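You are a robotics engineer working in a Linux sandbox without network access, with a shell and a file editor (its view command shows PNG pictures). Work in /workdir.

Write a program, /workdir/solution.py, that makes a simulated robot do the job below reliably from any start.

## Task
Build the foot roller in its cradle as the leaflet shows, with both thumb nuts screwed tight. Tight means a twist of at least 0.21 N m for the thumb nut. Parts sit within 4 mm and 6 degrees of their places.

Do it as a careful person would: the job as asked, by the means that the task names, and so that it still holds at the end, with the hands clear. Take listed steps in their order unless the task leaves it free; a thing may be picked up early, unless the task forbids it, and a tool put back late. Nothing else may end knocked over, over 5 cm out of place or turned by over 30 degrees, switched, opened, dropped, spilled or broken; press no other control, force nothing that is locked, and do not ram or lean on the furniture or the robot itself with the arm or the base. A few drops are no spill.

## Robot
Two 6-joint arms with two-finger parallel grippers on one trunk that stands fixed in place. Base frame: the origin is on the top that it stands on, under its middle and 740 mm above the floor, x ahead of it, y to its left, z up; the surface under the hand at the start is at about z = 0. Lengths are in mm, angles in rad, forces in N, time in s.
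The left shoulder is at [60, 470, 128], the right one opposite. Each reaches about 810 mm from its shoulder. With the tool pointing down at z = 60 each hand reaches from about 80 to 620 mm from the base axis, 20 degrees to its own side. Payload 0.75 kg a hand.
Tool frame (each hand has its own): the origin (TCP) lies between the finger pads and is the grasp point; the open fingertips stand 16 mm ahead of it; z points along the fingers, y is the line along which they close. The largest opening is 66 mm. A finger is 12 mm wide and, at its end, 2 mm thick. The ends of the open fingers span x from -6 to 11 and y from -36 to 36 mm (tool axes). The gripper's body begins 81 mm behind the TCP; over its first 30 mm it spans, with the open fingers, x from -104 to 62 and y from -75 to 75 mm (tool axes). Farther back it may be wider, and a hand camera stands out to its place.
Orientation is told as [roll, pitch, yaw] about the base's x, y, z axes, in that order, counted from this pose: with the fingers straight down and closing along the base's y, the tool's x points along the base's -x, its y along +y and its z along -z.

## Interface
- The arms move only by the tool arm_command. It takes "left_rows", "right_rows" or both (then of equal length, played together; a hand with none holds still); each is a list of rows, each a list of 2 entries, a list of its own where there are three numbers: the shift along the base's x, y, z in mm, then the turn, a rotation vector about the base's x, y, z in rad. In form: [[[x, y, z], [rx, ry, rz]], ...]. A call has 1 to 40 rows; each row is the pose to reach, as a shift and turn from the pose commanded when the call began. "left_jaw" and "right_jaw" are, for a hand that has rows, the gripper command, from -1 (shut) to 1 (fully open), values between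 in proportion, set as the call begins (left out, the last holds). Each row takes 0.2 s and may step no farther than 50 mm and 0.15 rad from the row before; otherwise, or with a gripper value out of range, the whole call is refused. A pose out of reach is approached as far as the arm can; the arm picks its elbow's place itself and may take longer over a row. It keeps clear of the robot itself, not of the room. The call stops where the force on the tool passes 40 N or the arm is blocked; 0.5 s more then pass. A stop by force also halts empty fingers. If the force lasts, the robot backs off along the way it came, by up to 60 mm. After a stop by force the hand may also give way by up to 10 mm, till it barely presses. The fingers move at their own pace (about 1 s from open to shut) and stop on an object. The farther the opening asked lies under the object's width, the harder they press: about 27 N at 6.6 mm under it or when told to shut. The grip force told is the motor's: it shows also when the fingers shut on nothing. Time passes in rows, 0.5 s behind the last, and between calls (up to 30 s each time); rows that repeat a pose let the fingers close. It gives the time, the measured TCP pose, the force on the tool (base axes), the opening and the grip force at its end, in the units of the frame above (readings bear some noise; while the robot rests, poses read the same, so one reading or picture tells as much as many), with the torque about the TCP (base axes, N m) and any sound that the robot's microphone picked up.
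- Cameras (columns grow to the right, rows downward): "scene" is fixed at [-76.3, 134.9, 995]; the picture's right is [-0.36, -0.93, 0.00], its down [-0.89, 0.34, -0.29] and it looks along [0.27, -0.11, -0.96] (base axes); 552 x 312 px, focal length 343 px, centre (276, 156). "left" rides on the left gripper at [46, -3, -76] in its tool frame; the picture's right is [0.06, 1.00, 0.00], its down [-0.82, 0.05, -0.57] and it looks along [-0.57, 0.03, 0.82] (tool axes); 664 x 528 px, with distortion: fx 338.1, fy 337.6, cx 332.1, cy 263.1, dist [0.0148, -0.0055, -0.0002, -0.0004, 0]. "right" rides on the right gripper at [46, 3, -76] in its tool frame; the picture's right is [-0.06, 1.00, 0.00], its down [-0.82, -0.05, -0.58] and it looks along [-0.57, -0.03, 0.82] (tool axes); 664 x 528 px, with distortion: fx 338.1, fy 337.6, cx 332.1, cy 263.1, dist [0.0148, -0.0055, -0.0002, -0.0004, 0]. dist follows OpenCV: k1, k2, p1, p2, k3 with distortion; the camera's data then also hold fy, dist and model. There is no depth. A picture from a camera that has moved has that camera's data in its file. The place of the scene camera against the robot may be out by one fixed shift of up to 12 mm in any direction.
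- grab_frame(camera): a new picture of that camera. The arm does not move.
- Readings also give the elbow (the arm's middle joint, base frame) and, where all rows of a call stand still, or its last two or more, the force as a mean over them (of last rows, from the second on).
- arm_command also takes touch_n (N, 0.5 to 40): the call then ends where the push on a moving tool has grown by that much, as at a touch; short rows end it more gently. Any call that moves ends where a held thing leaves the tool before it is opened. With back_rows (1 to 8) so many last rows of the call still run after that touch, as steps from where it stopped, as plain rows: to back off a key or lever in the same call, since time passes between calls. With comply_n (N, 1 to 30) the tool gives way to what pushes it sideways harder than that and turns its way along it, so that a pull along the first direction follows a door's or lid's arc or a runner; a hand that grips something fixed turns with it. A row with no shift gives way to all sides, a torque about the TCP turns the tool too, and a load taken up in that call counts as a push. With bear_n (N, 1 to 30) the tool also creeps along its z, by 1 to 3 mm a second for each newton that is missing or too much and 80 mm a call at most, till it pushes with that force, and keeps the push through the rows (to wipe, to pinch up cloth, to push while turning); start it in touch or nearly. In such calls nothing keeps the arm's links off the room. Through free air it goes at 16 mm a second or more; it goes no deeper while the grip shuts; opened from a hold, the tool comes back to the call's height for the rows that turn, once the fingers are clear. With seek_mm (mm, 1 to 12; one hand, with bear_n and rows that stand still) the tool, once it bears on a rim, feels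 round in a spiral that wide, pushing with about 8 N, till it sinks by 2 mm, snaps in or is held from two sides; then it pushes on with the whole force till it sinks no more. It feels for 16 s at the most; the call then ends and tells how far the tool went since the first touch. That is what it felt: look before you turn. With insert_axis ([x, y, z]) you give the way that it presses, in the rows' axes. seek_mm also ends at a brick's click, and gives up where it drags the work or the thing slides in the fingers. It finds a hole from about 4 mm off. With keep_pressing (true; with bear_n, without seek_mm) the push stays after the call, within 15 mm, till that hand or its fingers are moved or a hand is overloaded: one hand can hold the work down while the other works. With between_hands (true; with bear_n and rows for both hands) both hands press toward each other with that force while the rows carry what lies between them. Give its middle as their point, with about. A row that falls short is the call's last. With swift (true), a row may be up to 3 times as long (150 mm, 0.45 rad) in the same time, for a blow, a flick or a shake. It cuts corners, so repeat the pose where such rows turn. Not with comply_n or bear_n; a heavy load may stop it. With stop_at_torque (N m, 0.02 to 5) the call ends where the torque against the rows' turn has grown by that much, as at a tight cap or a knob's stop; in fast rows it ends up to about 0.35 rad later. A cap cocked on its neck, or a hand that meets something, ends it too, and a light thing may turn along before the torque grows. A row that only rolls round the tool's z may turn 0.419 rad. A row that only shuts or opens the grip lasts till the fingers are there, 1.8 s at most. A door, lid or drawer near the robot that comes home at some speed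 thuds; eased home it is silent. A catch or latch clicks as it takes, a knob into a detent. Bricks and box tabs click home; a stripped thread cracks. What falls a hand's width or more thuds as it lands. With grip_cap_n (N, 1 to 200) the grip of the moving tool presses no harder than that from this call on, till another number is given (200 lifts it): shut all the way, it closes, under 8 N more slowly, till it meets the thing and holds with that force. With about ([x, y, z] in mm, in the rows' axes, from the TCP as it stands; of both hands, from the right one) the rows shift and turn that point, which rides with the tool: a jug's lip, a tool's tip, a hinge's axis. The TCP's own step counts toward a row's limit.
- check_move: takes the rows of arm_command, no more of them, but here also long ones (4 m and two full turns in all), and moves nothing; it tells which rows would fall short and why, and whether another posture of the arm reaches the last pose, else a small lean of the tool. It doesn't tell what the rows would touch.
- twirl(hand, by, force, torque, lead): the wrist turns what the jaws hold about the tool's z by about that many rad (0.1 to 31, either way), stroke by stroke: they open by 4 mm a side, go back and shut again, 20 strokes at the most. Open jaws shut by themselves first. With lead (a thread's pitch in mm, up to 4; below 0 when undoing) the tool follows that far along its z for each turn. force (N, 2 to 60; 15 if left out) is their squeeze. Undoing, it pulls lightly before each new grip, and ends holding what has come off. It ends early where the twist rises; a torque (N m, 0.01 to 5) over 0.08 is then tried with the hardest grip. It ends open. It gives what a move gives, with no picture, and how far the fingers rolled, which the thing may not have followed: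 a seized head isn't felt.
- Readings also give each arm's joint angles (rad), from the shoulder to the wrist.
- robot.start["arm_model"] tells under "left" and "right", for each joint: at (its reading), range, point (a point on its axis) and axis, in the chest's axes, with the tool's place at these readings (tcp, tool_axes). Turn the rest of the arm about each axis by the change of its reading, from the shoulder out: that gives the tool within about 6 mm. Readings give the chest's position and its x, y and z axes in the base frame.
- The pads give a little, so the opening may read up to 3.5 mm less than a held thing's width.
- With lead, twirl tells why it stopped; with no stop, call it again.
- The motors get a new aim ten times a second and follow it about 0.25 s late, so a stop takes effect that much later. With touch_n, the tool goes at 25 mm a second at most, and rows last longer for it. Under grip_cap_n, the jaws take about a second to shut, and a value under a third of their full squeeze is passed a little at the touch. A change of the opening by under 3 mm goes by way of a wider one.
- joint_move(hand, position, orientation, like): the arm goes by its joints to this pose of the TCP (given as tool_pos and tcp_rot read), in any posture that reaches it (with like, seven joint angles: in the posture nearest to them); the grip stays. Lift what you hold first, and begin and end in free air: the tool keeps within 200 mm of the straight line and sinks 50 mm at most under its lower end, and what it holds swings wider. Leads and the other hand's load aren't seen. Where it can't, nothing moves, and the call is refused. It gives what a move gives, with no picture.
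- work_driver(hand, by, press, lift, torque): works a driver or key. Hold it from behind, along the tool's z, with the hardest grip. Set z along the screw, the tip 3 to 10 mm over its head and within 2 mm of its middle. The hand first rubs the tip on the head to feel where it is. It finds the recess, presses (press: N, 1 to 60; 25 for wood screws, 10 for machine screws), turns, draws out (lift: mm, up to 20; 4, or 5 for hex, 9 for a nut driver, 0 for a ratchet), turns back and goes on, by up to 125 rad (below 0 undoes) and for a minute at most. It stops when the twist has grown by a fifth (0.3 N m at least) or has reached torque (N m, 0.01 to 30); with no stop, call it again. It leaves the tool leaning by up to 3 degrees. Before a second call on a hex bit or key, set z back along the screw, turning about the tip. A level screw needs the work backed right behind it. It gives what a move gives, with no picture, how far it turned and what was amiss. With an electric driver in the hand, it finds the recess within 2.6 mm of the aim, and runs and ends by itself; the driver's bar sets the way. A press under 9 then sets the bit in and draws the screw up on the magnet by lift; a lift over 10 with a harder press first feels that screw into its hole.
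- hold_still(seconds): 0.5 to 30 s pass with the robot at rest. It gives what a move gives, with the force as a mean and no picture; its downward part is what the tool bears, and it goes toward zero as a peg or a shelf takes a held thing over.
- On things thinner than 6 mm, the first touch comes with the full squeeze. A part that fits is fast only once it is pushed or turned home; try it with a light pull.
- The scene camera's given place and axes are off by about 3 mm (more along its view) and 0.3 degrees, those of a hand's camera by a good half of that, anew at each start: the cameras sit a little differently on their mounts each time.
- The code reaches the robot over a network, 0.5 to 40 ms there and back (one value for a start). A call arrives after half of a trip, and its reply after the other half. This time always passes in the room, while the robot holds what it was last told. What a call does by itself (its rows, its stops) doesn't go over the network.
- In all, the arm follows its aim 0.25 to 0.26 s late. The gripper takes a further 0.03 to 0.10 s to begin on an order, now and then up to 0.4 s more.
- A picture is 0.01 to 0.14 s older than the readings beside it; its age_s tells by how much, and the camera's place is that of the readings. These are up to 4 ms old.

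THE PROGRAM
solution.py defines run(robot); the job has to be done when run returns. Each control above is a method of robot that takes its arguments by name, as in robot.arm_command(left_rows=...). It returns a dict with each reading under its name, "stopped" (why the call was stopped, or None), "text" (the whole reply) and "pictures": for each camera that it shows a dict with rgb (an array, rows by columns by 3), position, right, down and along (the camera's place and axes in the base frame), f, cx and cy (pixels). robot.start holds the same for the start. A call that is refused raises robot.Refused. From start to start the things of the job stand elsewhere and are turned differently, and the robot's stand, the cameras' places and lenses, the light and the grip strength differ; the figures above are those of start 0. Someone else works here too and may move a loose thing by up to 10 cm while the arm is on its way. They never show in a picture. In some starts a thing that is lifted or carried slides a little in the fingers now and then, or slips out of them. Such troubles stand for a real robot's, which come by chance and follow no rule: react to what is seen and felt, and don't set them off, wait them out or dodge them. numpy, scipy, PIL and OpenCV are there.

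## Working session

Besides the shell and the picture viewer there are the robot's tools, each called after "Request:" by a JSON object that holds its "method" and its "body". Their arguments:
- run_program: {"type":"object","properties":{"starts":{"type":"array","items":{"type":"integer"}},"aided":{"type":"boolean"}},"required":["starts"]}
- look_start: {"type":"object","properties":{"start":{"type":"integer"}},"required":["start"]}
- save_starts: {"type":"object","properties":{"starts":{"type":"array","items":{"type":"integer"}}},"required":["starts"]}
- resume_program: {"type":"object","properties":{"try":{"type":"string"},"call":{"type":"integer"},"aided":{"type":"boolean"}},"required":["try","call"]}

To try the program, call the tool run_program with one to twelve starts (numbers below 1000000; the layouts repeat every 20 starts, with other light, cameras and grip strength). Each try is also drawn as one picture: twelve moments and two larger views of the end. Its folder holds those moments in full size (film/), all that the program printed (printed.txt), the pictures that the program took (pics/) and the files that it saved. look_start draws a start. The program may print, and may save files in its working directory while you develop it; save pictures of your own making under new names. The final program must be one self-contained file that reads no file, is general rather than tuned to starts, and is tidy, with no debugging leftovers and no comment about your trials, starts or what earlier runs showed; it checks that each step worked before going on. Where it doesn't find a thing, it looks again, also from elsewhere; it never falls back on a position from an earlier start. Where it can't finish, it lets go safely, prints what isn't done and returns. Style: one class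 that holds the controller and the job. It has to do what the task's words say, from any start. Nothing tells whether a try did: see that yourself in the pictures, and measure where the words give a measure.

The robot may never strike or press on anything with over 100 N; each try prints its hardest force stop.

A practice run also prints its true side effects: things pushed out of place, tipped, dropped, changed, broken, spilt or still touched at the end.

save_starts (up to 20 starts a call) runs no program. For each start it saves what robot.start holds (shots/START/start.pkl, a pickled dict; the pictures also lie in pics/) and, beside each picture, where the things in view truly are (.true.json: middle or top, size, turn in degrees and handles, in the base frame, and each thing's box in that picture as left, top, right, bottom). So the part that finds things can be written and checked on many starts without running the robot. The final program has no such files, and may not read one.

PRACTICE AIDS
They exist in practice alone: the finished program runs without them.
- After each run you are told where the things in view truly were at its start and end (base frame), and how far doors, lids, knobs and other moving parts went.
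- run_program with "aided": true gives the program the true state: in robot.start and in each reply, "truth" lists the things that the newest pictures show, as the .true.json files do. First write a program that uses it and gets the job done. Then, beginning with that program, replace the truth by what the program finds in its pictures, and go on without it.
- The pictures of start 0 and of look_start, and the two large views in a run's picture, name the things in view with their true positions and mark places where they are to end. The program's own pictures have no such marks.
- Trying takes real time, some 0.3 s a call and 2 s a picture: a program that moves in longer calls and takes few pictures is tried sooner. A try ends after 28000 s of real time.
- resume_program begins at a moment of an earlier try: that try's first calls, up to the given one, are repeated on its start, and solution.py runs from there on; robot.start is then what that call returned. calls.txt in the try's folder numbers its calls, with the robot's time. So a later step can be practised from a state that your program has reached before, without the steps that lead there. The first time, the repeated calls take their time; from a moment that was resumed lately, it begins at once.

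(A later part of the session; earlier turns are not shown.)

```bash
cd /workdir/dev; cat src/b_vision.py src/c_room.py
```

```text
# ---- Feeling for a hole

def next_try(misses, catch):
    """Where to aim, from where the hole was seen, after landing beside it at these places."""
    span = np.arange(-6, 6.01, 0.25)
    x, y = np.meshgrid(span, span)
    chance = (1 + x * x + y * y) ** -2.5
    for miss in misses:
        chance *= 1 - 0.85 * np.exp(-(np.hypot(x - miss[0], y - miss[1]) / catch) ** 4)
    chance = cv2.GaussianBlur(chance, (0, 0), 2.5)
    at = np.unravel_index(chance.argmax(), chance.shape)
    return np.array([x[at], y[at], 0])


# ---- Pictures

def project(view, camera, points):
    local = (np.asarray(points, float) - camera[:3, 3]) @ camera[:3, :3]
    depth = np.maximum(local[..., 2], 1.0)
    x, y = local[..., 0] / depth, local[..., 1] / depth
    k1, k2, p1, p2, k3 = view.dist
    r2 = np.minimum(x * x + y * y, 2.0)
    gain = 1 + r2 * (k1 + r2 * (k2 + r2 * k3))
    bent = np.stack([x * gain + 2 * p1 * x * y + p2 * (r2 + 2 * x * x),
                     y * gain + 2 * p2 * x * y + p1 * (r2 + 2 * y * y)], -1)
    return np.clip(bent * view.focal + view.centre, -30000, 30000)


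def sample(image, pixels):
    """The image at sub-pixel places of any array shape; zero outside it."""
    flat = np.asarray(pixels, np.float32).reshape(-1, 2)
    grid = np.vstack([flat, np.zeros((256 - len(flat) % 256, 2), np.float32)]).reshape(-1, 256, 2)
    values = cv2.remap(image, grid, None, cv2.INTER_LINEAR).reshape((-1,) + image.shape[2:])
    return values[:len(flat)].reshape(np.shape(pixels)[:-1] + image.shape[2:])


def blank(mask, view, camera, points, margin=0):
    """Clears the picture of the points' convex hull from a mask."""
    depth = (points - camera[:3, 3]) @ camera[:3, 2] - 8
    front, back = depth > 0, depth <= 0
    if not front.any():
        return
    share = depth[front, None] / (depth[front, None] - depth[back])
    cuts = points[front, None] + share[..., None] * (points[back] - points[front, None])
    points = np.concatenate([points[front], cuts.reshape(-1, 3)])
    hull = cv2.convexHull(project(view, camera, points).round().astype(np.int32))
    cv2.fillConvexPoly(mask, hull, 0)
    if margin:
        cv2.polylines(mask, [hull], True, 0, 2 * margin)


def finger_hulls(opening):
    """Convex pieces of both fingers, in the tool frame."""
    blade = ([(x, y, 15.5) for x in (-3, 7.5) for y in (0, 2)]
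             + [(x, y, -30) for x in (-16.5, 21.5) for y in (1.5, 17)]
             + [(x, y, -50) for x in (-23, 28) for y in (2, 20)])
    root = [(x, y, z) for x, z in ((-23, -50), (28, -50), (31, -58), (28, -66), (-23, -66))
            for y in (2, 21)]
    return [(np.array(piece) + (0, opening / 2, 0)) * (1, side, 1)
            for piece in (blade, root) for side in (1, -1)]


def make_view(picture, tool=None, opening=None):
    """A picture with its camera, the mask of what the fingers leave free, and its colours."""
    rgb = np.asarray(picture["rgb"], np.float32)
    axes = np.array([picture["right"], picture["down"], picture["along"]]).T
    view = SimpleNamespace(
        focal=np.array([picture["f"], picture.get("fy", picture["f"])]),
        centre=np.array([picture["cx"], picture["cy"]]), dist=picture.get("dist", np.zeros(5)),
        camera=pose(picture["position"], Rotation.from_matrix(axes).as_matrix()),
        light=(rgb / 255) ** 2.2, free=np.ones(rgb.shape[:2], np.float32))
    if tool is not None:
        for hull in finger_hulls(opening):
            blank(view.free, view, view.camera, apply(tool, hull), margin=7)
    log = np.log(cv2.GaussianBlur(rgb, (0, 0), 0.8) + 4)
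    colour = np.dstack([log[..., 0] - log[..., 1], log[..., 1] - log[..., 2], log[..., 1]])
    lit = colour[(view.free > 0) & (rgb[..., 1] >= min(40, np.median(rgb[..., 1])))][::7]
    warmth = lit[:, 0] - 0.35 * lit[:, 1]
    view.colour = colour - np.median(lit[warmth <= np.percentile(warmth, 15)], 0)
    return view


def unlikeness(colours, colour):
    return norm((colours - np.asarray(colour, np.float32)) * COLOUR_WEIGHT, axis=-1)


def likeness(view, name, width=0.17):
    """From 1 where the picture has that colour to -1 where it has not."""
    return np.clip(3 * (1 - unlikeness(view.colour, COLOUR[name]) / width), -1, 1)


# ---- Finding things in top-down maps

MAP_STEP = 3.0
MAP_X, MAP_Y = np.meshgrid(np.arange(-200, 800, MAP_STEP), np.arange(-680, 680, MAP_STEP))


def top_down(view, image, height):
    points = np.dstack([MAP_X, MAP_Y, np.full(MAP_X.shape, height)])
    return sample(image, project(view, view.camera, points))


def best_matches(maps, pattern, size, yaws=(0.0,), count=1):
    """The flat poses at which pattern(x, y), one layer a map, fits best, as (score, pose)."""
    span = np.arange(-round(size / MAP_STEP), round(size / MAP_STEP) + 1) * MAP_STEP
    x, y = np.meshgrid(span, span)
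    best, best_yaw = np.full(MAP_X.shape, -9, np.float32), np.zeros(MAP_X.shape)
    for yaw in yaws:
        layers = np.float32(pattern(x * np.cos(yaw) + y * np.sin(yaw),
                                    y * np.cos(yaw) - x * np.sin(yaw)))
        score = sum(cv2.filter2D(m, -1, layer, borderType=cv2.BORDER_CONSTANT)
                    for m, layer in zip(maps, layers)) / abs(layers).sum()
        best_yaw[score > best] = yaw
        best = np.maximum(best, score)
    found = []
    for _ in range(count):
        at = np.unravel_index(best.argmax(), best.shape)
        found.append((float(best[at]), flat_pose(MAP_X[at], MAP_Y[at], best_yaw[at])))
        best[np.hypot(MAP_X - MAP_X[at], MAP_Y - MAP_Y[at]) < 25] = -9
    return found


def in_box(x, y, half, grow=0.0):
    return 1.0 * ((abs(x) < half[0] + grow) & (abs(y) < half[1] + grow))


def slab_pattern(half):
    return lambda x, y: [2 * in_box(x, y, half) - in_box(x, y, half, 16)]


def frame_pattern(x, y):
    cheek, cradle = in_box(x, y, CHEEK_HALF), in_box(x, y, CRADLE_HALF)
    return [2 * cheek - cradle, 1.5 * cradle - 1.5 * cheek - 0.5 * in_box(x, y, CRADLE_HALF, 16)]


def disc_pattern(kind):
    def pattern(x, y):
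        r = np.hypot(x, y)
        middle = 1.0 if kind == "nut" else -2.0
        return [np.select([r < 5.5, r < 8, r < RADIUS[kind] - 2, r < RADIUS[kind] + 2, r < 27],
                          [middle, max(middle, 0), 1, 0, -0.5])]
    return pattern


def leaflet_pattern(x, y):
    """The sheet's foot: paper behind the line x = 0, none in front of it or beside it."""
    return [2 * in_box(x - 20, y, (20, LEAFLET_WIDTH / 2))
            - in_box(x, y, (40, LEAFLET_WIDTH / 2 + 30))]


# ---- Outlines: arrays of edge points, each (place, tangent, outward direction, colour inside)

def edge_points(places, tangents, outward, name):
    return np.stack(np.broadcast_arrays(places, tangents, outward, COLOUR[name]), 1).astype(float)


def line_edge(a, b, outward, name, step=5.0):
    a, b = np.asarray(a, float), np.asarray(b, float)
    count = max(1, int(norm(b - a) / step))
    share = (np.arange(count)[:, None] + 0.5) / count
    return edge_points(a + share * (b - a), unit(b - a), outward, name)


def spokes(count):
    angles = np.arange(count) * 2 * np.pi / count
    return np.c_[np.cos(angles), np.sin(angles), 0 * angles]


def hole_edge(centre, radius, name, count=14):
    out = spokes(count)
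    return edge_points(centre + radius * out, np.cross(UP, out), -out, name)


def behind(eye, places, rod):
    """Which places a rod (end, end, radius) hides from the eye."""
    a, b, radius = rod
    axis, start, ray = unit(b - a), eye - a, places - eye
    rise = ray @ axis + 1e-9
    ends = np.sort([-(start @ axis) / rise, (norm(b - a) - start @ axis) / rise], 0)
    first, last = np.maximum(ends[0], 0), np.minimum(ends[1], 1)
    start, ray = start - (start @ axis) * axis, ray - rise[:, None] * axis
    nearest = np.clip(-(ray @ start) / ((ray * ray).sum(1) + 1e-9), first, last)
    return (last > first) & (norm(start + nearest[:, None] * ray, axis=1) < radius)


def unhidden(eye, edges, rods):
    for rod in rods:
        edges = edges[~behind(eye, edges[:, 0], rod)]
    return edges


def turned_outline(eye, kind):
    """The silhouette of a turned part that stands on the origin."""
    pieces, edges = PROFILE[kind], []
    rods = [(UP * (p[0][1] + 0.3), UP * (p[-1][1] - 0.3), max(p)[0] + 0.3) for p in pieces]
    for index, piece in enumerate(pieces):
        corners = np.array([(0, piece[0][1])] + piece + [(0, piece[-1][1])])
        normals = unit(np.diff(corners, axis=0))[:, ::-1] * (1, -1)
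        out, own = spokes(int(12 + 2 * max(piece)[0])), []
        for (r, z), below, above in zip(piece, normals, normals[1:]):
            sight = np.c_[out @ eye - r, np.full(len(out), eye[2] - z)]
            rim = out[(sight @ below) * (sight @ above) < 0]
            between = below + above
            own.append(edge_points(r * rim + z * UP, np.cross(UP, rim),
                                   between[0] * rim + between[1] * UP, kind))
        for (r, low), (r_above, high) in zip(piece, piece[1:]):
            if r == r_above and norm(eye[:2]) > r + 8:
                for side in (1, -1):
                    angle = heading(eye) + side * np.arccos(r / norm(eye[:2]))
                    flank = np.array([np.cos(angle), np.sin(angle), 0])
                    own.append(line_edge(r * flank + low * UP, r * flank + high * UP, flank, kind,
                                         step=1.5 + (high - low) / 35))
        edges.append(unhidden(eye, np.concatenate(own), rods[:index] + rods[index + 1:]))
    if kind in ("roller", "bead"):
        edges += [hole_edge(z * UP, BORE_RADIUS, kind, 32)
                  for z, facing in ((HEIGHT[kind], 1), (0, -1))
                  if facing * (eye[2] - z) > 0.25 * norm(eye[:2])]
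    return np.concatenate(edges)


def slab_outline(eye, half, top, name, foot=0.0, step=6.0):
    """The silhouette of a box on the origin: its far top edges and its near foot edges."""
    edges = []
    for across in (0, 1):
        out, along = np.eye(3)[across], np.eye(3)[1 - across] * (half[1 - across] - 4)
        for side in (1, -1):
            height = foot if side * eye[across] > half[across] else top
            if height is not None:
                middle = side * half[across] * out + height * UP
                edges.append(line_edge(middle - along, middle + along, side * out, name, step))
    return np.concatenate(edges)


def moved_outline(outline, eye, shift):
    edges = outline(eye - shift)
    edges[:, 0] += shift
    return edges


def cheek_outline(eye):
    holes = [hole_edge((k * PITCH, 0, CHEEK_THICK), HOLE_RADIUS, "cheek", 20) for k in (-1, 0, 1)]
    holes += [hole_edge((k * POST_AT, 0, CHEEK_THICK), STUD_HOLE_RADIUS, "cheek") for k in (-1, 1)]
    half = np.array(CHEEK_HALF) - 0.3
    return np.concatenate(holes + [slab_outline(eye, half, CHEEK_THICK - 0.6, "cheek", 0.6, 4.0)])


def part_outline(kind):
    return cheek_outline if kind == "cheek" else lambda eye: turned_outline(eye, kind)


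def stocked_axle_outline(eye):
    edges = turned_outline(eye, "axle")
    return edges[edges[:, 0, 2] > HOLDER_TOP - HOLDER_FLOOR]


def holder_outline(eye):
    return slab_outline(eye, HOLDER_HALF, HOLDER_TOP, "holder", HOLDER_TOP)


def part_rods(kind, T, margin=1.0):
    """Rods that stand for a part as something that hides others."""
    if kind == "cheek":
        x, z = CHEEK_HALF[0] + margin, CHEEK_THICK / 2
        return [(apply(T, (-x, y, z)), apply(T, (x, y, z)), z + 1 + margin)
                for y in (-18, -9, 0, 9, 18)]
    return [(apply(T, piece[0][1] * UP), apply(T, piece[-1][1] * UP), max(piece)[0] + margin)
            for piece in PROFILE[kind]]


def frame_outline(eye, built=()):
    """The frame in its cradle, with the parts (kind, place) that are built onto it."""
    edges = [slab_outline(eye, CRADLE_HALF, CRADLE_TOP, "cradle", None),
             slab_outline(eye, np.array(CHEEK_HALF) - 0.1, DECK - 0.7, "cheek", None)]
    edges += [hole_edge((k * PITCH, 0, DECK), HOLE_RADIUS, "cheek") for k in (-1, 0, 1)]
    parts = [(kind, np.array([k * POST_AT, 0, 0])) for kind in ("post", "stud") for k in (-1, 1)]
    parts += built
    rods = [part_rods(kind, pose(place)) for kind, place in parts]
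    edges = [unhidden(eye, np.concatenate(edges), sum(rods, []))]
    for index, (kind, place) in enumerate(parts):
        own = moved_outline(part_outline(kind), eye, place)
        own = own[own[:, 0, 2] > max(DECK, place[2] + FOOT.get(kind, 0)) + 1]
        edges.append(unhidden(eye, own, sum(rods[:index] + rods[index + 1:], [])))
    return np.concatenate(edges)


# ---- Fitting outlines to pictures

def find_edges(view, pixels, normals, colours, reach):
    """How far along each normal its colour ends, to a fraction of a pixel, and whether it does."""
    steps = np.arange(-reach - 3, reach + 3.01, 0.5)
    sideways = np.array([-1.0, 0, 1])[:, None] * (normals[:, ::-1] * (1, -1))[:, None, None]
    strip = pixels[:, None, None] + steps[:, None, None] * normals[:, None, None] + sideways
    seen = sample(view.colour, strip).mean(2)
    off = np.minimum(unlikeness(seen, colours[:, None]), 0.5)
    change = np.minimum(unlikeness(seen[:, 10:-2], seen[:, 2:-10]), 0.6)
    free = sample(view.free, strip[:, :, 1]) > 0.99
    score = (0.6 * (off[:, 10:-2] - off[:, 2:-10]) + 0.4 * change) * free[:, 12:] * free[:, :-12]
    steps = steps[6:-6]
    each, best = np.arange(len(pixels)), np.argmax(score * (1 - 0.3 * (steps / reach) ** 2), 1)
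    light = sample(view.light, strip[each[:, None], best[:, None] + np.arange(13)]).mean(2)
    across = unit(light[:, 10:].mean(1) - light[:, :3].mean(1))
    place = (np.arange(12) - 5.5) / 2
    slope = np.diff(np.einsum("ntc,nc->nt", light, across), axis=1) * np.exp(-place ** 2 / 18)
    slope = np.maximum(slope - 0.4 * slope.max(1, keepdims=True), 0) + 1e-12
    found = (score[each, best] > 0.035) & (abs(steps[best]) < reach)
    return steps[best] + slope @ place / slope.sum(1), found


def match_edges(view, outline, body, reach, rods):
    """The body's edge points that should show, with their normals and the edges found for them."""
    eye = view.camera[:3, 3]
    edges = outline(apply(inv(body), eye))
    edges[:, :3] = edges[:, :3] @ body[:3, :3].T
    edges[:, 0] += body[:3, 3]
    edges = unhidden(eye, edges, rods)
    edges = edges[sample(view.free, project(view, view.camera, edges[:, 0])) > 0.99]
    places = edges[:, 0]
    pixels, ahead, outside = (project(view, view.camera, places + 0.1 * way)
                              for way in (0, edges[:, 1], edges[:, 2]))
    normals = unit(ahead - pixels)[:, ::-1] * (1, -1)
    normals *= np.sign(((outside - pixels) * normals).sum(1))[:, None]
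    offsets, found = find_edges(view, pixels, normals, edges[:, 3], reach)
    return places, normals, pixels + offsets[:, None] * normals, found


def fit_outline(views, outline, guess, spread, reaches, rods=(), pivot=None, axes=np.eye(3),
                slack=1.2):
    """Fits a body's pose, guessed within the spread (along the axes, and about them at the pivot).

    Gives the pose, how many edge points lie within slack pixels of an edge, their share of those
    that should show, and the information matrix that the pictures gave.
    """
    pivot = guess[:3, 3] if pivot is None else pivot
    basis = np.kron(np.eye(2), axes)
    prior = basis @ np.diag(1 / np.square(spread, dtype=float)) @ basis.T
    step = np.zeros(6)
    for reach in reaches:
        body = nudged(guess, step, pivot)
        matches = [match_edges(view, outline, body, reach, rods) for view in views]
        found = np.concatenate([match[3] for match in matches])
        for scale in np.maximum(reach * np.array([0.5, 0.3, 0.2, 0.15]), 0.4 * slack):
            change, errors, rows = nudged(guess, step, pivot) @ inv(body), [], []
            for view, (places, normals, targets, _) in zip(views, matches):
                places = apply(change, places)
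                probes = places[:, None] + 0.05 * np.vstack([np.zeros(3), np.eye(3)])
                along = np.einsum("nkc,nc->nk", project(view, view.camera, probes), normals)
                slope = (along[:, 1:] - along[:, :1]) / 0.05
                errors.append(along[:, 0] - (targets * normals).sum(1))
                rows.append(np.c_[slope, np.cross(places - pivot - step[:3], slope)])
            errors, rows = np.concatenate(errors), np.concatenate(rows)
            weighted = rows.T * found / (1 + (errors / scale) ** 2) ** 1.5
            information = weighted @ rows
            step -= np.linalg.solve(information + prior, weighted @ errors + prior @ step)
    count = int((found & (abs(errors) < slack)).sum())
    return SimpleNamespace(pose=nudged(guess, step, pivot), count=count,
                           share=count / max(len(errors), 1), information=information)


# ---- Keeping clear: obstacles are balls (x, y, z, radius), the hand is a set of boxes

HAND_BALLS = np.array([(0, 0, -20, 50), (0, 40, -95, 50), (0, -40, -95, 50), (-75, 0, -118, 50),
                       (0, 0, -190, 55)], float)


def balls_along(a, b, radius):
    a, b = np.asarray(a, float), np.asarray(b, float)
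    places = np.linspace(a, b, int(norm(b - a) / max(radius, 6)) + 2)
    return np.c_[places, np.full(len(places), radius)]


def balls_over(corner, side_a, side_b, step):
    rows = np.linspace(corner, np.add(corner, side_b), int(norm(side_b) / step) + 2)
    places = np.concatenate([np.linspace(row, row + side_a, int(norm(side_a) / step) + 2)
                             for row in rows])
    return np.c_[places, np.full(len(places), 1.0)]


def slab_balls(half, top):
    return balls_over((-half[0], -half[1], top), (2 * half[0], 0, 0), (0, 2 * half[1], 0), 13)


def placed_balls(T, balls):
    return np.c_[apply(T, balls[:, :3]), balls[:, 3]]


def part_balls(kind):
    if kind == "cheek":
        return slab_balls(CHEEK_HALF, CHEEK_THICK)
    if kind == "axle":
        return balls_along(6 * UP, (AXLE_LENGTH - 5) * UP, 6)
    ring = np.c_[(RADIUS[kind] - 6) * spokes(9), np.full(9, 6)]
    return np.concatenate([ring + (0, 0, z, 0) for z in np.arange(HEIGHT[kind] - 5, 0, -13)])


def frame_balls():
    balls = [slab_balls(CRADLE_HALF, CRADLE_TOP), slab_balls(np.add(CHEEK_HALF, 8), DECK - 3)]
    for x in (-POST_AT, POST_AT):
        balls += [balls_along((x, 0, DECK), (x, 0, POST_TOP - 5), 8.5),
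                  balls_along((x, 0, POST_TOP), (x, 0, STUD_TOP - 2), 3.5)]
    return np.concatenate(balls)


def leaflet_balls():
    half, top = LEAFLET_WIDTH / 2, np.array([LEAFLET_LEAN, 0, LEAFLET_HEIGHT])
    props = [balls_along(share * top + (0, y, 0), (195, y, 0), 8)
             for y in (-half, half) for share in (0, 0.25, 0.5, 0.75)]
    return np.concatenate([balls_over((0, -half, 0), (0, LEAFLET_WIDTH, 0), top, 18)] + props)


def mast_balls():
    return np.concatenate([balls_along((0, 0, 10), (0, 0, 55), 50),
                           balls_along((0, 0, 70), (-130, -20, 600), 26)])


def wall_balls():
    corner, height = (BACK_WALL, -SIDE_WALL, 10), (0, 0, 500)
    return np.concatenate([balls_over(corner, (-800, 0, 0), height, 25),
                           balls_over(corner, (0, 1300, 0), height, 25)])


def hand_boxes(opening):
    """Boxes (low corner, high corner) round the fingers, camera, gripper and wrist."""
    boxes = [((33, -14, -92), (60, 14, -66)), ((-36, -76, -118), (36, 76, -81)),
             ((-116, -34, -146), (-36, 34, -92)), ((-38, -36, -235), (38, 36, -118))]
    for z, z_end, wide, thick in ((4, 16, 8, 6), (-10, 4, 12, 11), (-28, -10, 18, 16),
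                                  (-45, -28, 24, 20), (-81, -45, 29, 22)):
        for side in (1, -1):
            low, high = sorted((side * opening / 2, side * (opening / 2 + thick)))
            boxes.append(((2.3 - wide, low, z), (2.3 + wide, high, z_end)))
    return np.array(boxes, float)


def part_boxes(kind):
    x, y = CHEEK_HALF if kind == "cheek" else (RADIUS[kind],) * 2
    return np.array([((-x, -y, 0), (x, y, HEIGHT[kind]))])


def clearance(boxes, T, balls):
    """The least distance, up to 40 mm, between boxes in the frame T and the balls."""
    local = (balls[:, :3] - T[:3, 3]) @ T[:3, :3]
    margin = 40 + balls[:, 3:]
    near = ((local > boxes[:, 0].min(0) - margin) & (local < boxes[:, 1].max(0) + margin)).all(1)
    beyond = np.maximum(boxes[:, 0] - local[near, None], local[near, None] - boxes[:, 1])
    distance = norm(np.maximum(beyond, 0), axis=2) + np.minimum(beyond.max(2), 0)
    return (distance - balls[near, 3:]).min(initial=40.0)


def lowest(boxes, T):
    """The height of the lowest corner of boxes in the frame T."""
    return (boxes * T[2, :3]).min(1).sum(1).min() + T[2, 3]


def middle(part):
    return apply(part.pose, HEIGHT[part.kind] / 2 * UP)


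def slab_corners(T, half, top):
    return apply(T, [(x * half[0], y * half[1], z) for x in (-1, 1) for y in (-1, 1)
                     for z in (0, top)])


def grip_on(kind, yaw, lean):
    """The tool's pose in the frame of the upright part that it grips."""
    pads, height = GRIP[kind]
    axes = tool_axes(yaw, lean)
    return pose(height * UP - axes @ pads, axes)


def centred(in_tool, kind):
    """A part's pose in the tool frame after the shut pads have squared it between them."""
    pads = apply(in_tool, GRIP[kind][1] * UP)
    across = in_tool[:3, 1] * np.sign(in_tool[1, 1])
    if kind != "cheek":
        across = unit(np.eye(3)[1] - in_tool[1, 2] * in_tool[:3, 2])
    return nudged(in_tool, np.r_[0, -pads[1], 0, np.cross(across, (0, 1, 0))], pads)
```

```bash
cd /workdir/dev; cat src/d_ctrl.py src/e_find.py
```

```text
class FootRollerBuilder:
    """The controller of both arms and the job that they do."""

    def __init__(self, robot):
        self.robot = robot
        self.reading = robot.start
        chest = np.array(robot.start["chest position"])
        self.shoulder = {hand: chest.round() + robot.start["arm_model"][hand]["point"][1]
                         for hand in HANDS}
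        self.joint_error = {hand: np.zeros(6) for hand in HANDS}
        self.mount_error = {hand: np.zeros(6) for hand in HANDS}
        self.mounts = {hand: [] for hand in HANDS}      # the camera in the tool frame, as read
        self.aim = {}                                   # the pose last commanded, as reckoned
        for hand in HANDS:
            q = self.read_joints(hand)
            unsagged = forward(self.shoulder[hand], q - 0.85 * sag(q))
            down = norm(gap(unsagged, pose(axes=FINGERS_DOWN))[3:]) < 0.04
            self.aim[hand] = pose(unsagged[:3, 3], FINGERS_DOWN) if down else unsagged
        self.unsure = set()                             # hands whose aim a stop has upset
        self.sightings = []                             # camera poses measured against the frame
        self.frame = self.holder = self.leaflet = None
        self.loose = []                                 # parts seen lying about
        self.last_seen = {}                             # where a part of a kind was lost sight of
        self.held = dict.fromkeys(HANDS)
        self.built = []                                 # parts that sit in their places

    # ---- Where the hands are

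    def read_tool(self, hand):
        turn = Rotation.from_euler("xyz", self.reading[hand + "_tcp_rot"]).as_matrix()
        return pose(self.reading[hand + "_tool_pos"], turn @ FINGERS_DOWN)

    def read_joints(self, hand):
        return inverse(self.shoulder[hand], self.read_tool(hand))

    def tool(self, hand):
        """Where the tool truly is."""
        return forward(self.shoulder[hand], self.read_joints(hand) + self.joint_error[hand])

    def joints_for(self, hand, tool):
        """What the joints read when the tool truly is there."""
        return inverse(self.shoulder[hand], tool) - self.joint_error[hand]

    def opening(self, hand):
        return self.reading[hand + "_opening"]

    def mount(self, hand):
        mean = np.mean(self.mounts[hand], 0)
        return pose(mean[:3, 3], Rotation.from_matrix(mean[:3, :3]).as_matrix())

    def bearing(self, hand, point):
        return heading(np.asarray(point)[:2] - self.shoulder[hand][:2])

    def elbow_free(self, hand, tool):
        """Whether the elbow stays off the side wall, which may stand close by the shoulder."""
        wall = self.shoulder["right"][1] - 95 if self.frame is None else self.frame[1, 3] - SIDE_WALL
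        return link_poses(self.shoulder[hand], inverse(self.shoulder[hand], tool))[2][1, 3] > wall + 75

    def reaches(self, hand, tool, spare=0.0):
        q = self.joints_for(hand, tool)
        return (WRIST_SPAN[0] < stretch(self.shoulder[hand], tool) < WRIST_SPAN[1] - spare
                and q[1] < 1.18 and abs(q[3]) < 1.4 and 0.3 < q[4] < 2.14
                and abs(q[5]) < ROLL_RANGE and self.elbow_free(hand, tool))

    # ---- Moving

    def unsagged(self, hand):
        """The aim that would put the tool where it is, were there no friction or load."""
        q = self.read_joints(hand)
        return forward(self.shoulder[hand], q - sag(q))

    def preload(self, hand):
        """How far friction, or what it bears on, holds the tool up."""
        return self.unsagged(hand)[2, 3] - self.aim[hand][2, 3]

    def command(self, hand, aims, opening=None, **options):
        """Plays poses for the motors to aim at, a row each."""
        if opening is not None:
            options[hand + "_jaw"] = float(np.clip(2 * opening / FULL_OPENING - 1, -1, 1))
        for first in range(0, len(aims), 40):
            batch = aims[first:first + 40]
            rows = [gap(self.aim[hand], aim).reshape(2, 3).tolist() for aim in batch]
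            self.reading = self.robot.arm_command(**{hand + "_rows": rows}, **options)
            self.aim[hand] = batch[-1]
            for l in self.reading['text'].split('\n'):#DEV
                if any(w in l for w in('sound','heard','leant','thud','crack','slid')):LOG('NOTE',l)#DEV
            if self.reading["stopped"]:
                LOG('STOPPED',self.reading['stopped'],self.tool(hand)[:3,3])#DEV
                self.aim[hand] = self.unsagged(hand)
                self.unsure.add(hand)
                raise RuntimeError(self.reading["stopped"])

    def regain_aim(self, hand):
        """Reckons the aim anew after a stop, from a stroke up and one down in free air."""
        lags = []
        for rise in (35, -22):
            self.command(hand, paced([self.aim[hand], shifted(self.aim[hand], rise * UP)], 10))
            lags.append(gap(self.aim[hand], self.unsagged(hand)))
        self.aim[hand] = nudged(self.aim[hand], np.mean(lags, 0))
        LOG('regain',lags)#DEV
        self.unsure.discard(hand)

    def move(self, hand, *path, step=40.0, **options):
        """Takes the tool along straight lines through true poses, easing in and out."""
        corners, q_last = [self.aim[hand]], self.read_joints(hand)
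        for tool in path:
            q = self.joints_for(hand, tool)
            lead = np.clip(q - q_last, -TRAIL, TRAIL)
            corners.append(forward(self.shoulder[hand], q - sag(q) + lead))
            q_last = q
        self.command(hand, paced(corners, step), **options)

    def shift_joints(self, hand, change):
        """Changes the aims of some joints; friction keeps the others nearly still."""
        q = inverse(self.shoulder[hand], self.aim[hand])
        step = gap(forward(self.shoulder[hand], q), forward(self.shoulder[hand], q + change))
        shares = np.linspace(0, 1, int(max(norm(step[:3]) / 45, norm(step[3:]) / 0.13)) + 2)[1:]
        self.command(hand, [nudged(self.aim[hand], share * step) for share in shares])

    def levers(self, hand, point):
        return jacobian(self.shoulder[hand], self.read_joints(hand) + self.joint_error[hand], point)

    def steer(self, hand, in_tool, goal, tolerance, reach=0.0):
        """Brings a pose that rides with the tool to where sink() would take it to the goal.

        Its turn is steered too if it has points that matter at some reach from its middle.
        """
        for attempt in range(12):
            now = self.tool(hand) @ in_tool
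            way = goal[:3, 3] - now[:3, 3]
            levers = self.levers(hand, now[:3, 3] + way / 2)
            miss = (way - levers[:, 1] * way[2] / levers[2, 1])[:2]
            turn = wrap(heading(goal[:, 0]) - heading(now[:, 0]), np.pi)
            allowed = tolerance * max(1, attempt / 6)
            if max(norm(miss), abs(turn) * reach) < allowed:
                break
            change = np.zeros(6)
            change[3:5] = np.linalg.solve(levers[:2, 3:5], 0.7 * miss + 0.1 * unit(miss))
            change[5] = -(turn + 0.002 * np.sign(turn)) * (abs(turn) * reach > 0.6 * allowed)
            self.shift_joints(hand, np.clip(change, -0.02, 0.02))
        LOG('steer',attempt,miss.round(2),'turn %.1f'%(turn*reach),'z',-way[2].round(1))#DEV

    def sink(self, hand, in_tool, height, slack=1.2, push=13.0):
        """Lowers a point of the tool by the shoulder alone, to a height or till it bears on a thing.

        Gives where the point gets to.
        """
        for _ in range(5):
            point, preload = apply(self.tool(hand), in_tool), self.preload(hand)
            if point[2] < height + slack or preload > push:
                break
            lever = -self.levers(hand, point)[2, 1]
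            turn = (point[2] - height) / lever + max(0, TRAIL[1] - preload / lever)
            self.shift_joints(hand, np.eye(6)[1] * turn)
        return apply(self.tool(hand), in_tool)

    def hover(self, hand, in_tool, height):
        """Raises a point of the tool if it hangs under a height."""
        for _ in range(3):
            low = height - apply(self.tool(hand), in_tool)[2]
            if low <= 0:
                break
            rise = min(low + 1 + max(2, 6 + self.preload(hand)), 30)
            self.command(hand, [shifted(self.aim[hand], rise * UP)])

    def set_jaws(self, hand, opening, **options):
        self.command(hand, [self.aim[hand]] * 3, opening=opening, **options)

    def roll(self, hand, angle, pace=0.41, **options):
        """Turns the tool about its own axis; tells whether a rise of the twist ended that early."""
        shares = np.linspace(0, 1, int(abs(angle) / pace) + 2)[1:]
        try:
            self.command(hand, [self.aim[hand] @ flat_pose(0, 0, s * angle) for s in shares],
                         **options)
        except RuntimeError as stop:
            if "torque" not in str(stop):
                raise
            return True
        return False

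    # ---- Looking

    def look(self, camera):
        """A new picture, with the camera where it truly is."""
        picture = self.robot.grab_frame(camera=camera)["pictures"][camera]
        if camera not in HANDS:
            return make_view(picture)
        tool = self.read_tool(camera)
        view = make_view(picture, tool, self.opening(camera))
        view.hand, view.read = camera, view.camera
        if len(self.mounts[camera]) < 8:
            self.mounts[camera].append(inv(tool) @ view.read)
        self.place_camera(view)
        return view

    def place_camera(self, view):
        hand, mount = view.hand, self.mount(view.hand)
        view.joints = inverse(self.shoulder[hand], view.read @ inv(mount))
        view.tool = forward(self.shoulder[hand], view.joints + self.joint_error[hand])
        view.camera = view.tool @ nudged(mount, self.mount_error[hand])

    # ---- Calibration on the frame

    def spot_frame(self, view):
        """The frame's pose as a picture alone shows it, if it does."""
        maps = [top_down(view, likeness(view, name, width) * view.free, 20)
                for name, width in (("cheek", 0.25), ("cradle", 0.16))]
        yaws = (np.arange(0, np.pi, 0.1) if self.frame is None
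                else heading(self.frame[:, 0]) + np.arange(-0.24, 0.25, 0.04))
        (score, guess), = best_matches(maps, frame_pattern, 165, yaws)
        if score < 0.25:
            return None
        fits = [fit_outline([view], frame_outline, guess @ pose(axes=rot((roll, pitch, 0))),
                            (30, 30, 30, 0.1, 0.1, 0.1), (14, 12, 9, 6, 4, 3))
                for roll, pitch in ((0, 0), (0.09, 0), (-0.09, 0), (0, 0.09), (0, -0.09))]
        fit = max(fits, key=lambda fit: fit.count)
        return fit if fit.count > 70 and fit.share > 0.5 else None

    def note_sighting(self, view, seen_frame, rods=()):
        """Keeps the camera pose that a picture of the frame gives, with its certainty."""
        tcp = view.tool[:3, 3]
        fit = fit_outline([view], frame_outline, seen_frame, (3, 3, 3, 0.02, 0.02, 0.02),
                          (5, 3, 3), rods, pivot=tcp)
        if fit.count < 70 or fit.share < 0.55:
            return False
        covariance = (inv(fit.information + np.diag([0.01] * 3 + [100] * 3))
                      + np.diag([0.25] * 3 + [0.0012] * 3) ** 2)
        self.sightings.append(SimpleNamespace(
            hand=view.hand, joints=view.joints, camera=inv(fit.pose) @ view.camera,
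            weight=inv(np.linalg.cholesky(covariance))))
        return True

    def calibrate(self):
        """Solves for the joints' and mounts' errors and the frame's place from all sightings."""
        spread = np.tile([0.025, 0.015, 0.025, 0.06, 0.04, 0.05] + [1.1] * 3 + [0.003] * 3, 2)
        mounts = {hand: self.mount(hand) for hand in HANDS}

        def residuals(x):
            errors = dict(zip(HANDS, (x[:24] * spread).reshape(2, 2, 6)))
            to_tool = {hand: inv(nudged(mounts[hand], errors[hand][1])) for hand in HANDS}
            frame = flat_pose(x[24], x[25], x[26] / 100)
            misses = np.array([
                s.weight @ gap(forward(self.shoulder[s.hand], s.joints + errors[s.hand][0]),
                               frame @ s.camera @ to_tool[s.hand]) for s in self.sightings])
            return misses

        x = np.r_[np.concatenate([np.r_[self.joint_error[hand], self.mount_error[hand]]
                                  for hand in HANDS]) / spread,
                  self.frame[:2, 3], 100 * heading(self.frame[:, 0])]
        trust = np.ones((len(self.sightings), 1))
        for _ in range(3):
            x = least_squares(lambda x: np.r_[(trust * residuals(x)).ravel(), x[:24]], x,
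                              max_nfev=5, method="trf").x
            trust = 1 / np.hypot(1, norm(residuals(x), axis=1, keepdims=True) / 4)
        for hand, errors in zip(HANDS, (x[:24] * spread).reshape(2, 2, 6)):
            self.joint_error[hand], self.mount_error[hand] = errors
        self.frame = flat_pose(x[24], x[25], x[26] / 100)
        return norm(residuals(x), axis=1)

    def view_from(self, hand, point, turn, height, lean):
        """A picture with a point just before the fingers, or None where the hand has no room."""
        axes = tool_axes(self.bearing(hand, point) + SIDE[hand] * turn, lean)
        sight, camera = axes @ unit(np.array([-0.2, 0, 1])), axes @ self.mount(hand)[:3, 3]
        place = point + sight * (height + camera[2] - point[2]) / sight[2] - camera
        tool = self.within_reach(hand, pose(place, axes), 15)
        if (not self.reaches(hand, tool)
                or self.room_for(hand, tool, FULL_OPENING, self.obstacles(hand)) < 22):
            return None
        self.travel(hand, tool, FULL_OPENING)
        return self.look(hand)

    def calibrate_on_frame(self, views):
        """Finds the frame in the survey's pictures, then measures it closely with each hand."""
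        spotted = [(view, fit) for view in views if (fit := self.spot_frame(view))]
        if not spotted:
            return False
        best = max((fit for _, fit in spotted), key=lambda fit: fit.count)
        self.frame = flat_pose(*best.pose[:2, 3], heading(best.pose[:, 0]) % np.pi)
        for view, fit in spotted:
            self.note_sighting(view, fit.pose)
        self.calibrate()
        self.find_leaflet(views)
        for hand in HANDS:
            for angle in FRAME_VIEWS:
                view = self.view_from(hand, self.frame[:3, 3] + 40 * UP, *angle)
                if view is None:
                    continue
                views.append(view)
                fit = self.spot_frame(view)
                if fit and self.note_sighting(view, fit.pose):
                    self.calibrate()
            self.park(hand)
        self.sightings = []
        for view in views:
            self.place_camera(view)
            self.note_sighting(view, self.frame)
        if any(sum(s.hand == hand for s in self.sightings) < 2 for hand in HANDS):
            return False
        self.calibrate()
        return True

    # ---- Finding the things

    def survey(self, stations):
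        """Pictures of the table from stations high above it, by each hand on its side."""
        views = []
        for hand in HANDS:
            for station in stations:
                tool = self.station(hand, station)
                if self.room_for(hand, tool, FULL_OPENING, self.obstacles(hand)) > 25:
                    self.travel(hand, tool, FULL_OPENING)
                    views.append(self.look(hand))
            self.park(hand)
        return views

    def station(self, hand, station):
        x, y, z, yaw, lean = station
        return self.within_reach(hand, pose((x, SIDE[hand] * y, z),
                                            tool_axes(SIDE[hand] * yaw, lean)))

    def park(self, hand):
        tool = self.station(hand, PARKED)
        if norm(gap(self.tool(hand), tool)[:3]) > 30:
            self.travel(hand, tool)

    def merged_map(self, views, name, width, height, masks):
        """The top-down map of a colour, as the mean over the pictures that show each place."""
        maps = sum(top_down(view, np.dstack([likeness(view, name, width) * mask, mask]), height)
                   for view, mask in zip(views, masks))
        return maps[..., 0] / np.maximum(maps[..., 1], 1)

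    def find_leaflet(self, views):
        for view in views:
            self.place_camera(view)
        paper = self.merged_map(views, "paper", 0.13, 0, [view.free for view in views])
        (score, found), = best_matches([paper], leaflet_pattern, 250, np.arange(-0.8, 0.81, 0.04))
        if score > 0.3:
            self.leaflet = found
        return score

    def open_table(self, view, with_holder=True):
        """The mask of a picture's parts that show none of the frame, leaflet and holder."""
        mask = view.free.copy()
        hulls = [slab_corners(self.frame, CRADLE_HALF, 16)]
        hulls += [slab_corners(self.frame @ pose((x, 0, 0)), (8, 8), STUD_TOP)
                  for x in (-POST_AT, POST_AT)]
        hulls += [slab_corners(part.pose, part_boxes(part.kind)[0, 1], HEIGHT[part.kind])
                  for part in self.built]
        if self.leaflet is not None:
            hulls.append(apply(self.leaflet, [(k * LEAFLET_LEAN, y * LEAFLET_WIDTH / 2,
                                               k * LEAFLET_HEIGHT)
                                              for k in (0, 1) for y in (-1, 1)]))
        if with_holder and self.holder is not None:
            hulls.append(slab_corners(self.holder, HOLDER_HALF, HOLDER_TOP))
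            hulls += [slab_corners(part.pose, (6, 6), AXLE_LENGTH)
                      for part in self.loose if part.kind == "axle"]
        for hull in hulls:
            blank(mask, view, view.camera, hull, margin=2)
        return mask

    def find_holder(self, views):
        """Finds the holder and tells which axles stand in it."""
        masks = [self.open_table(view, with_holder=False) for view in views]
        wood = self.merged_map(views, "holder", 0.15, HOLDER_TOP, masks)
        (score, guess), = best_matches([wood], slab_pattern(HOLDER_HALF), 105,
                                       np.arange(0, np.pi, 0.06))
        if score < 0.3:
            return []
        self.holder = fit_outline(views, holder_outline, guess, (5, 5, 0.3, 0.002, 0.002, 0.08),
                                  (8, 5, 3)).pose
        axles = []
        for k in (-1, 0, 1):
            guess = self.holder @ pose((k * HOLDER_PITCH, 0, HOLDER_FLOOR))
            fit = fit_outline(views, stocked_axle_outline, guess, (2, 2, 0.3, 0.01, 0.01, 0.001),
                              (8, 5, 3), slack=2.0)
            if fit.share > 0.22:
                axles.append(SimpleNamespace(kind="axle", pose=fit.pose, score=fit.share))
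        return axles

    def find_parts(self, views, kind):
        """Parts of a kind that stand on the table in these pictures, the surest first."""
        if kind == "axle":
            return self.find_holder(views)
        seen = []
        for view in views:
            like = likeness(view, kind, 0.24) * self.open_table(view)
            maps = [top_down(view, like, HEIGHT[kind])]
            if kind == "cheek":
                guesses = best_matches(maps, slab_pattern(CHEEK_HALF), 125,
                                       np.arange(0, np.pi, 0.08))
            else:
                guesses = best_matches(maps, disc_pattern(kind), 27, count=8)
            for score, guess in guesses:
                if score > 0.25 and (part := self.confirm_part(view, kind, guess)):
                    seen.append(part)
        parts = []
        for part in sorted(seen, key=lambda part: -part.score):
            same = [p for p in parts if norm(gap(p.pose, part.pose)[:2]) < 26]
            if same:
                same[0].score += part.score
            else:
                parts.append(part)
        return sorted(parts, key=lambda part: -part.score)

    def confirm_part(self, view, kind, guess):
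        """The part, if its outline fits the picture near the guess."""
        distance = norm(guess[:3, 3] - view.camera[:3, 3])
        fit = fit_outline([view], part_outline(kind), guess,
                          (6, 6, 1.0, 0.003, 0.003, 0.1 if kind == "cheek" else 0.001),
                          [int(reach * 250 / distance) + 2 for reach in (7, 4, 2, 1)],
                          slack=0.7 + 150 / distance)
        if fit.count < 35 or fit.share < 0.6:
            return None
        return SimpleNamespace(kind=kind, pose=fit.pose, share=fit.share, count=fit.count,
                               score=(fit.share - 0.5) * min(1, fit.count / 60) * 300 / distance)

    # ---- Keeping clear

    def obstacles(self, hand, without=(), other_hand=True):
        """Everything known that this hand must not touch."""
        balls = [mast_balls(), [(*self.shoulder[hand][:2], 20, 85)]]
        if self.frame is not None:
            balls.append(placed_balls(pose(self.frame[:3, 3]), wall_balls()))
        if other_hand:
            balls.append(placed_balls(self.tool(OTHER[hand]), HAND_BALLS))
        for T, own in ((self.frame, frame_balls), (self.leaflet, leaflet_balls),
                       (self.holder, lambda: slab_balls(HOLDER_HALF, HOLDER_TOP))):
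            if T is not None:
                balls.append(placed_balls(T, own()))
        balls += [placed_balls(part.pose, part_balls(part.kind)) for part in self.loose + self.built
                  if not any(part is other_part for other_part in without)]
        return np.concatenate(balls)

    def room_for(self, hand, tool, opening, balls):
        """The clearance that the hand, and what it holds, would have at a pose."""
        room, held = clearance(hand_boxes(opening), tool, balls), self.held[hand]
        if held:
            room = min(room, clearance(part_boxes(held.kind), tool @ held.in_tool, balls))
        return room

    def within_reach(self, hand, tool, spare=4.0):
        """The pose, leant and shifted as far as the arm's length and the elbow's room demand."""
        outward = unit((tool[:3, 3] - self.shoulder[hand]) * (1, 1, 0))
        for _ in range(40):
            if stretch(self.shoulder[hand], tool) > WRIST_SPAN[1] - spare:
                tool = nudged(tool, np.r_[-1.5 * outward, 0.02 * np.cross(outward, UP)])
            elif outward[1] > 0 and not self.elbow_free(hand, tool):
                tool = shifted(tool, 4 * outward)
            else:
                break
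        return tool

    def swing(self, hand, start, goal, height, pull):
        """Poses along an arc round the shoulder at a height, drawn in by pull at its middle."""
        centre = self.shoulder[hand] * (1, 1, 0)
        ends = []
        for tool in (start, goal):
            bearing = self.bearing(hand, tool[:3, 3])
            turn = rot(-bearing * UP) @ tool[:3, :3] @ FINGERS_DOWN
            lean = np.cross(UP, turn[:, 2])
            lean = unit(lean) * tilt(turn)
            spin = heading((rot(-lean) @ turn)[:, 0])
            ends.append(np.r_[bearing, norm((tool[:3, 3] - centre)[:2]), spin, lean])
        change = ends[1] - ends[0]
        count = int(max(norm(gap(start, goal)[:2]) / 24, norm(change[2:]) / 0.115)) + 2
        path = []
        for share in np.linspace(0, 1, count):
            bearing, radius, spin, *lean = ends[0] + share * change
            radius = max(radius - pull * np.sin(np.pi * share) ** 2, min(radius, 170))
            turn = rot(bearing * UP)
            path.append(self.within_reach(hand, pose(
                centre + turn @ (radius, 0, height), turn @ rot(lean) @ tool_axes(spin))))
        return path

    def travel(self, hand, goal, opening=None):
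        """Up, over and down to a pose, by the lowest way that is well clear of everything."""
        start, balls = self.tool(hand), self.obstacles(hand)
        width = max(self.opening(hand), opening or 0)
        level = min(start[2, 3], goal[2, 3]) if norm(gap(start, goal)[:2]) < 1 else max(
            start[2, 3], goal[2, 3])
        best = None
        for rise, pull in [(rise, pull) for pull in (0, 70) for rise in range(0, 240, 20)]:
            if rise and level + rise > 320:
                continue
            path = self.swing(hand, start, goal, level + rise, pull)
            room = min(self.room_for(hand, tool, width, balls) for tool in path)
            if best is None or room > best[0] + 2:
                best = room, path
            if room > min(18, 6 + norm(gap(start, goal)[:3]) / 4):
                break
        self.move(hand, *best[1], goal, opening=opening)
```

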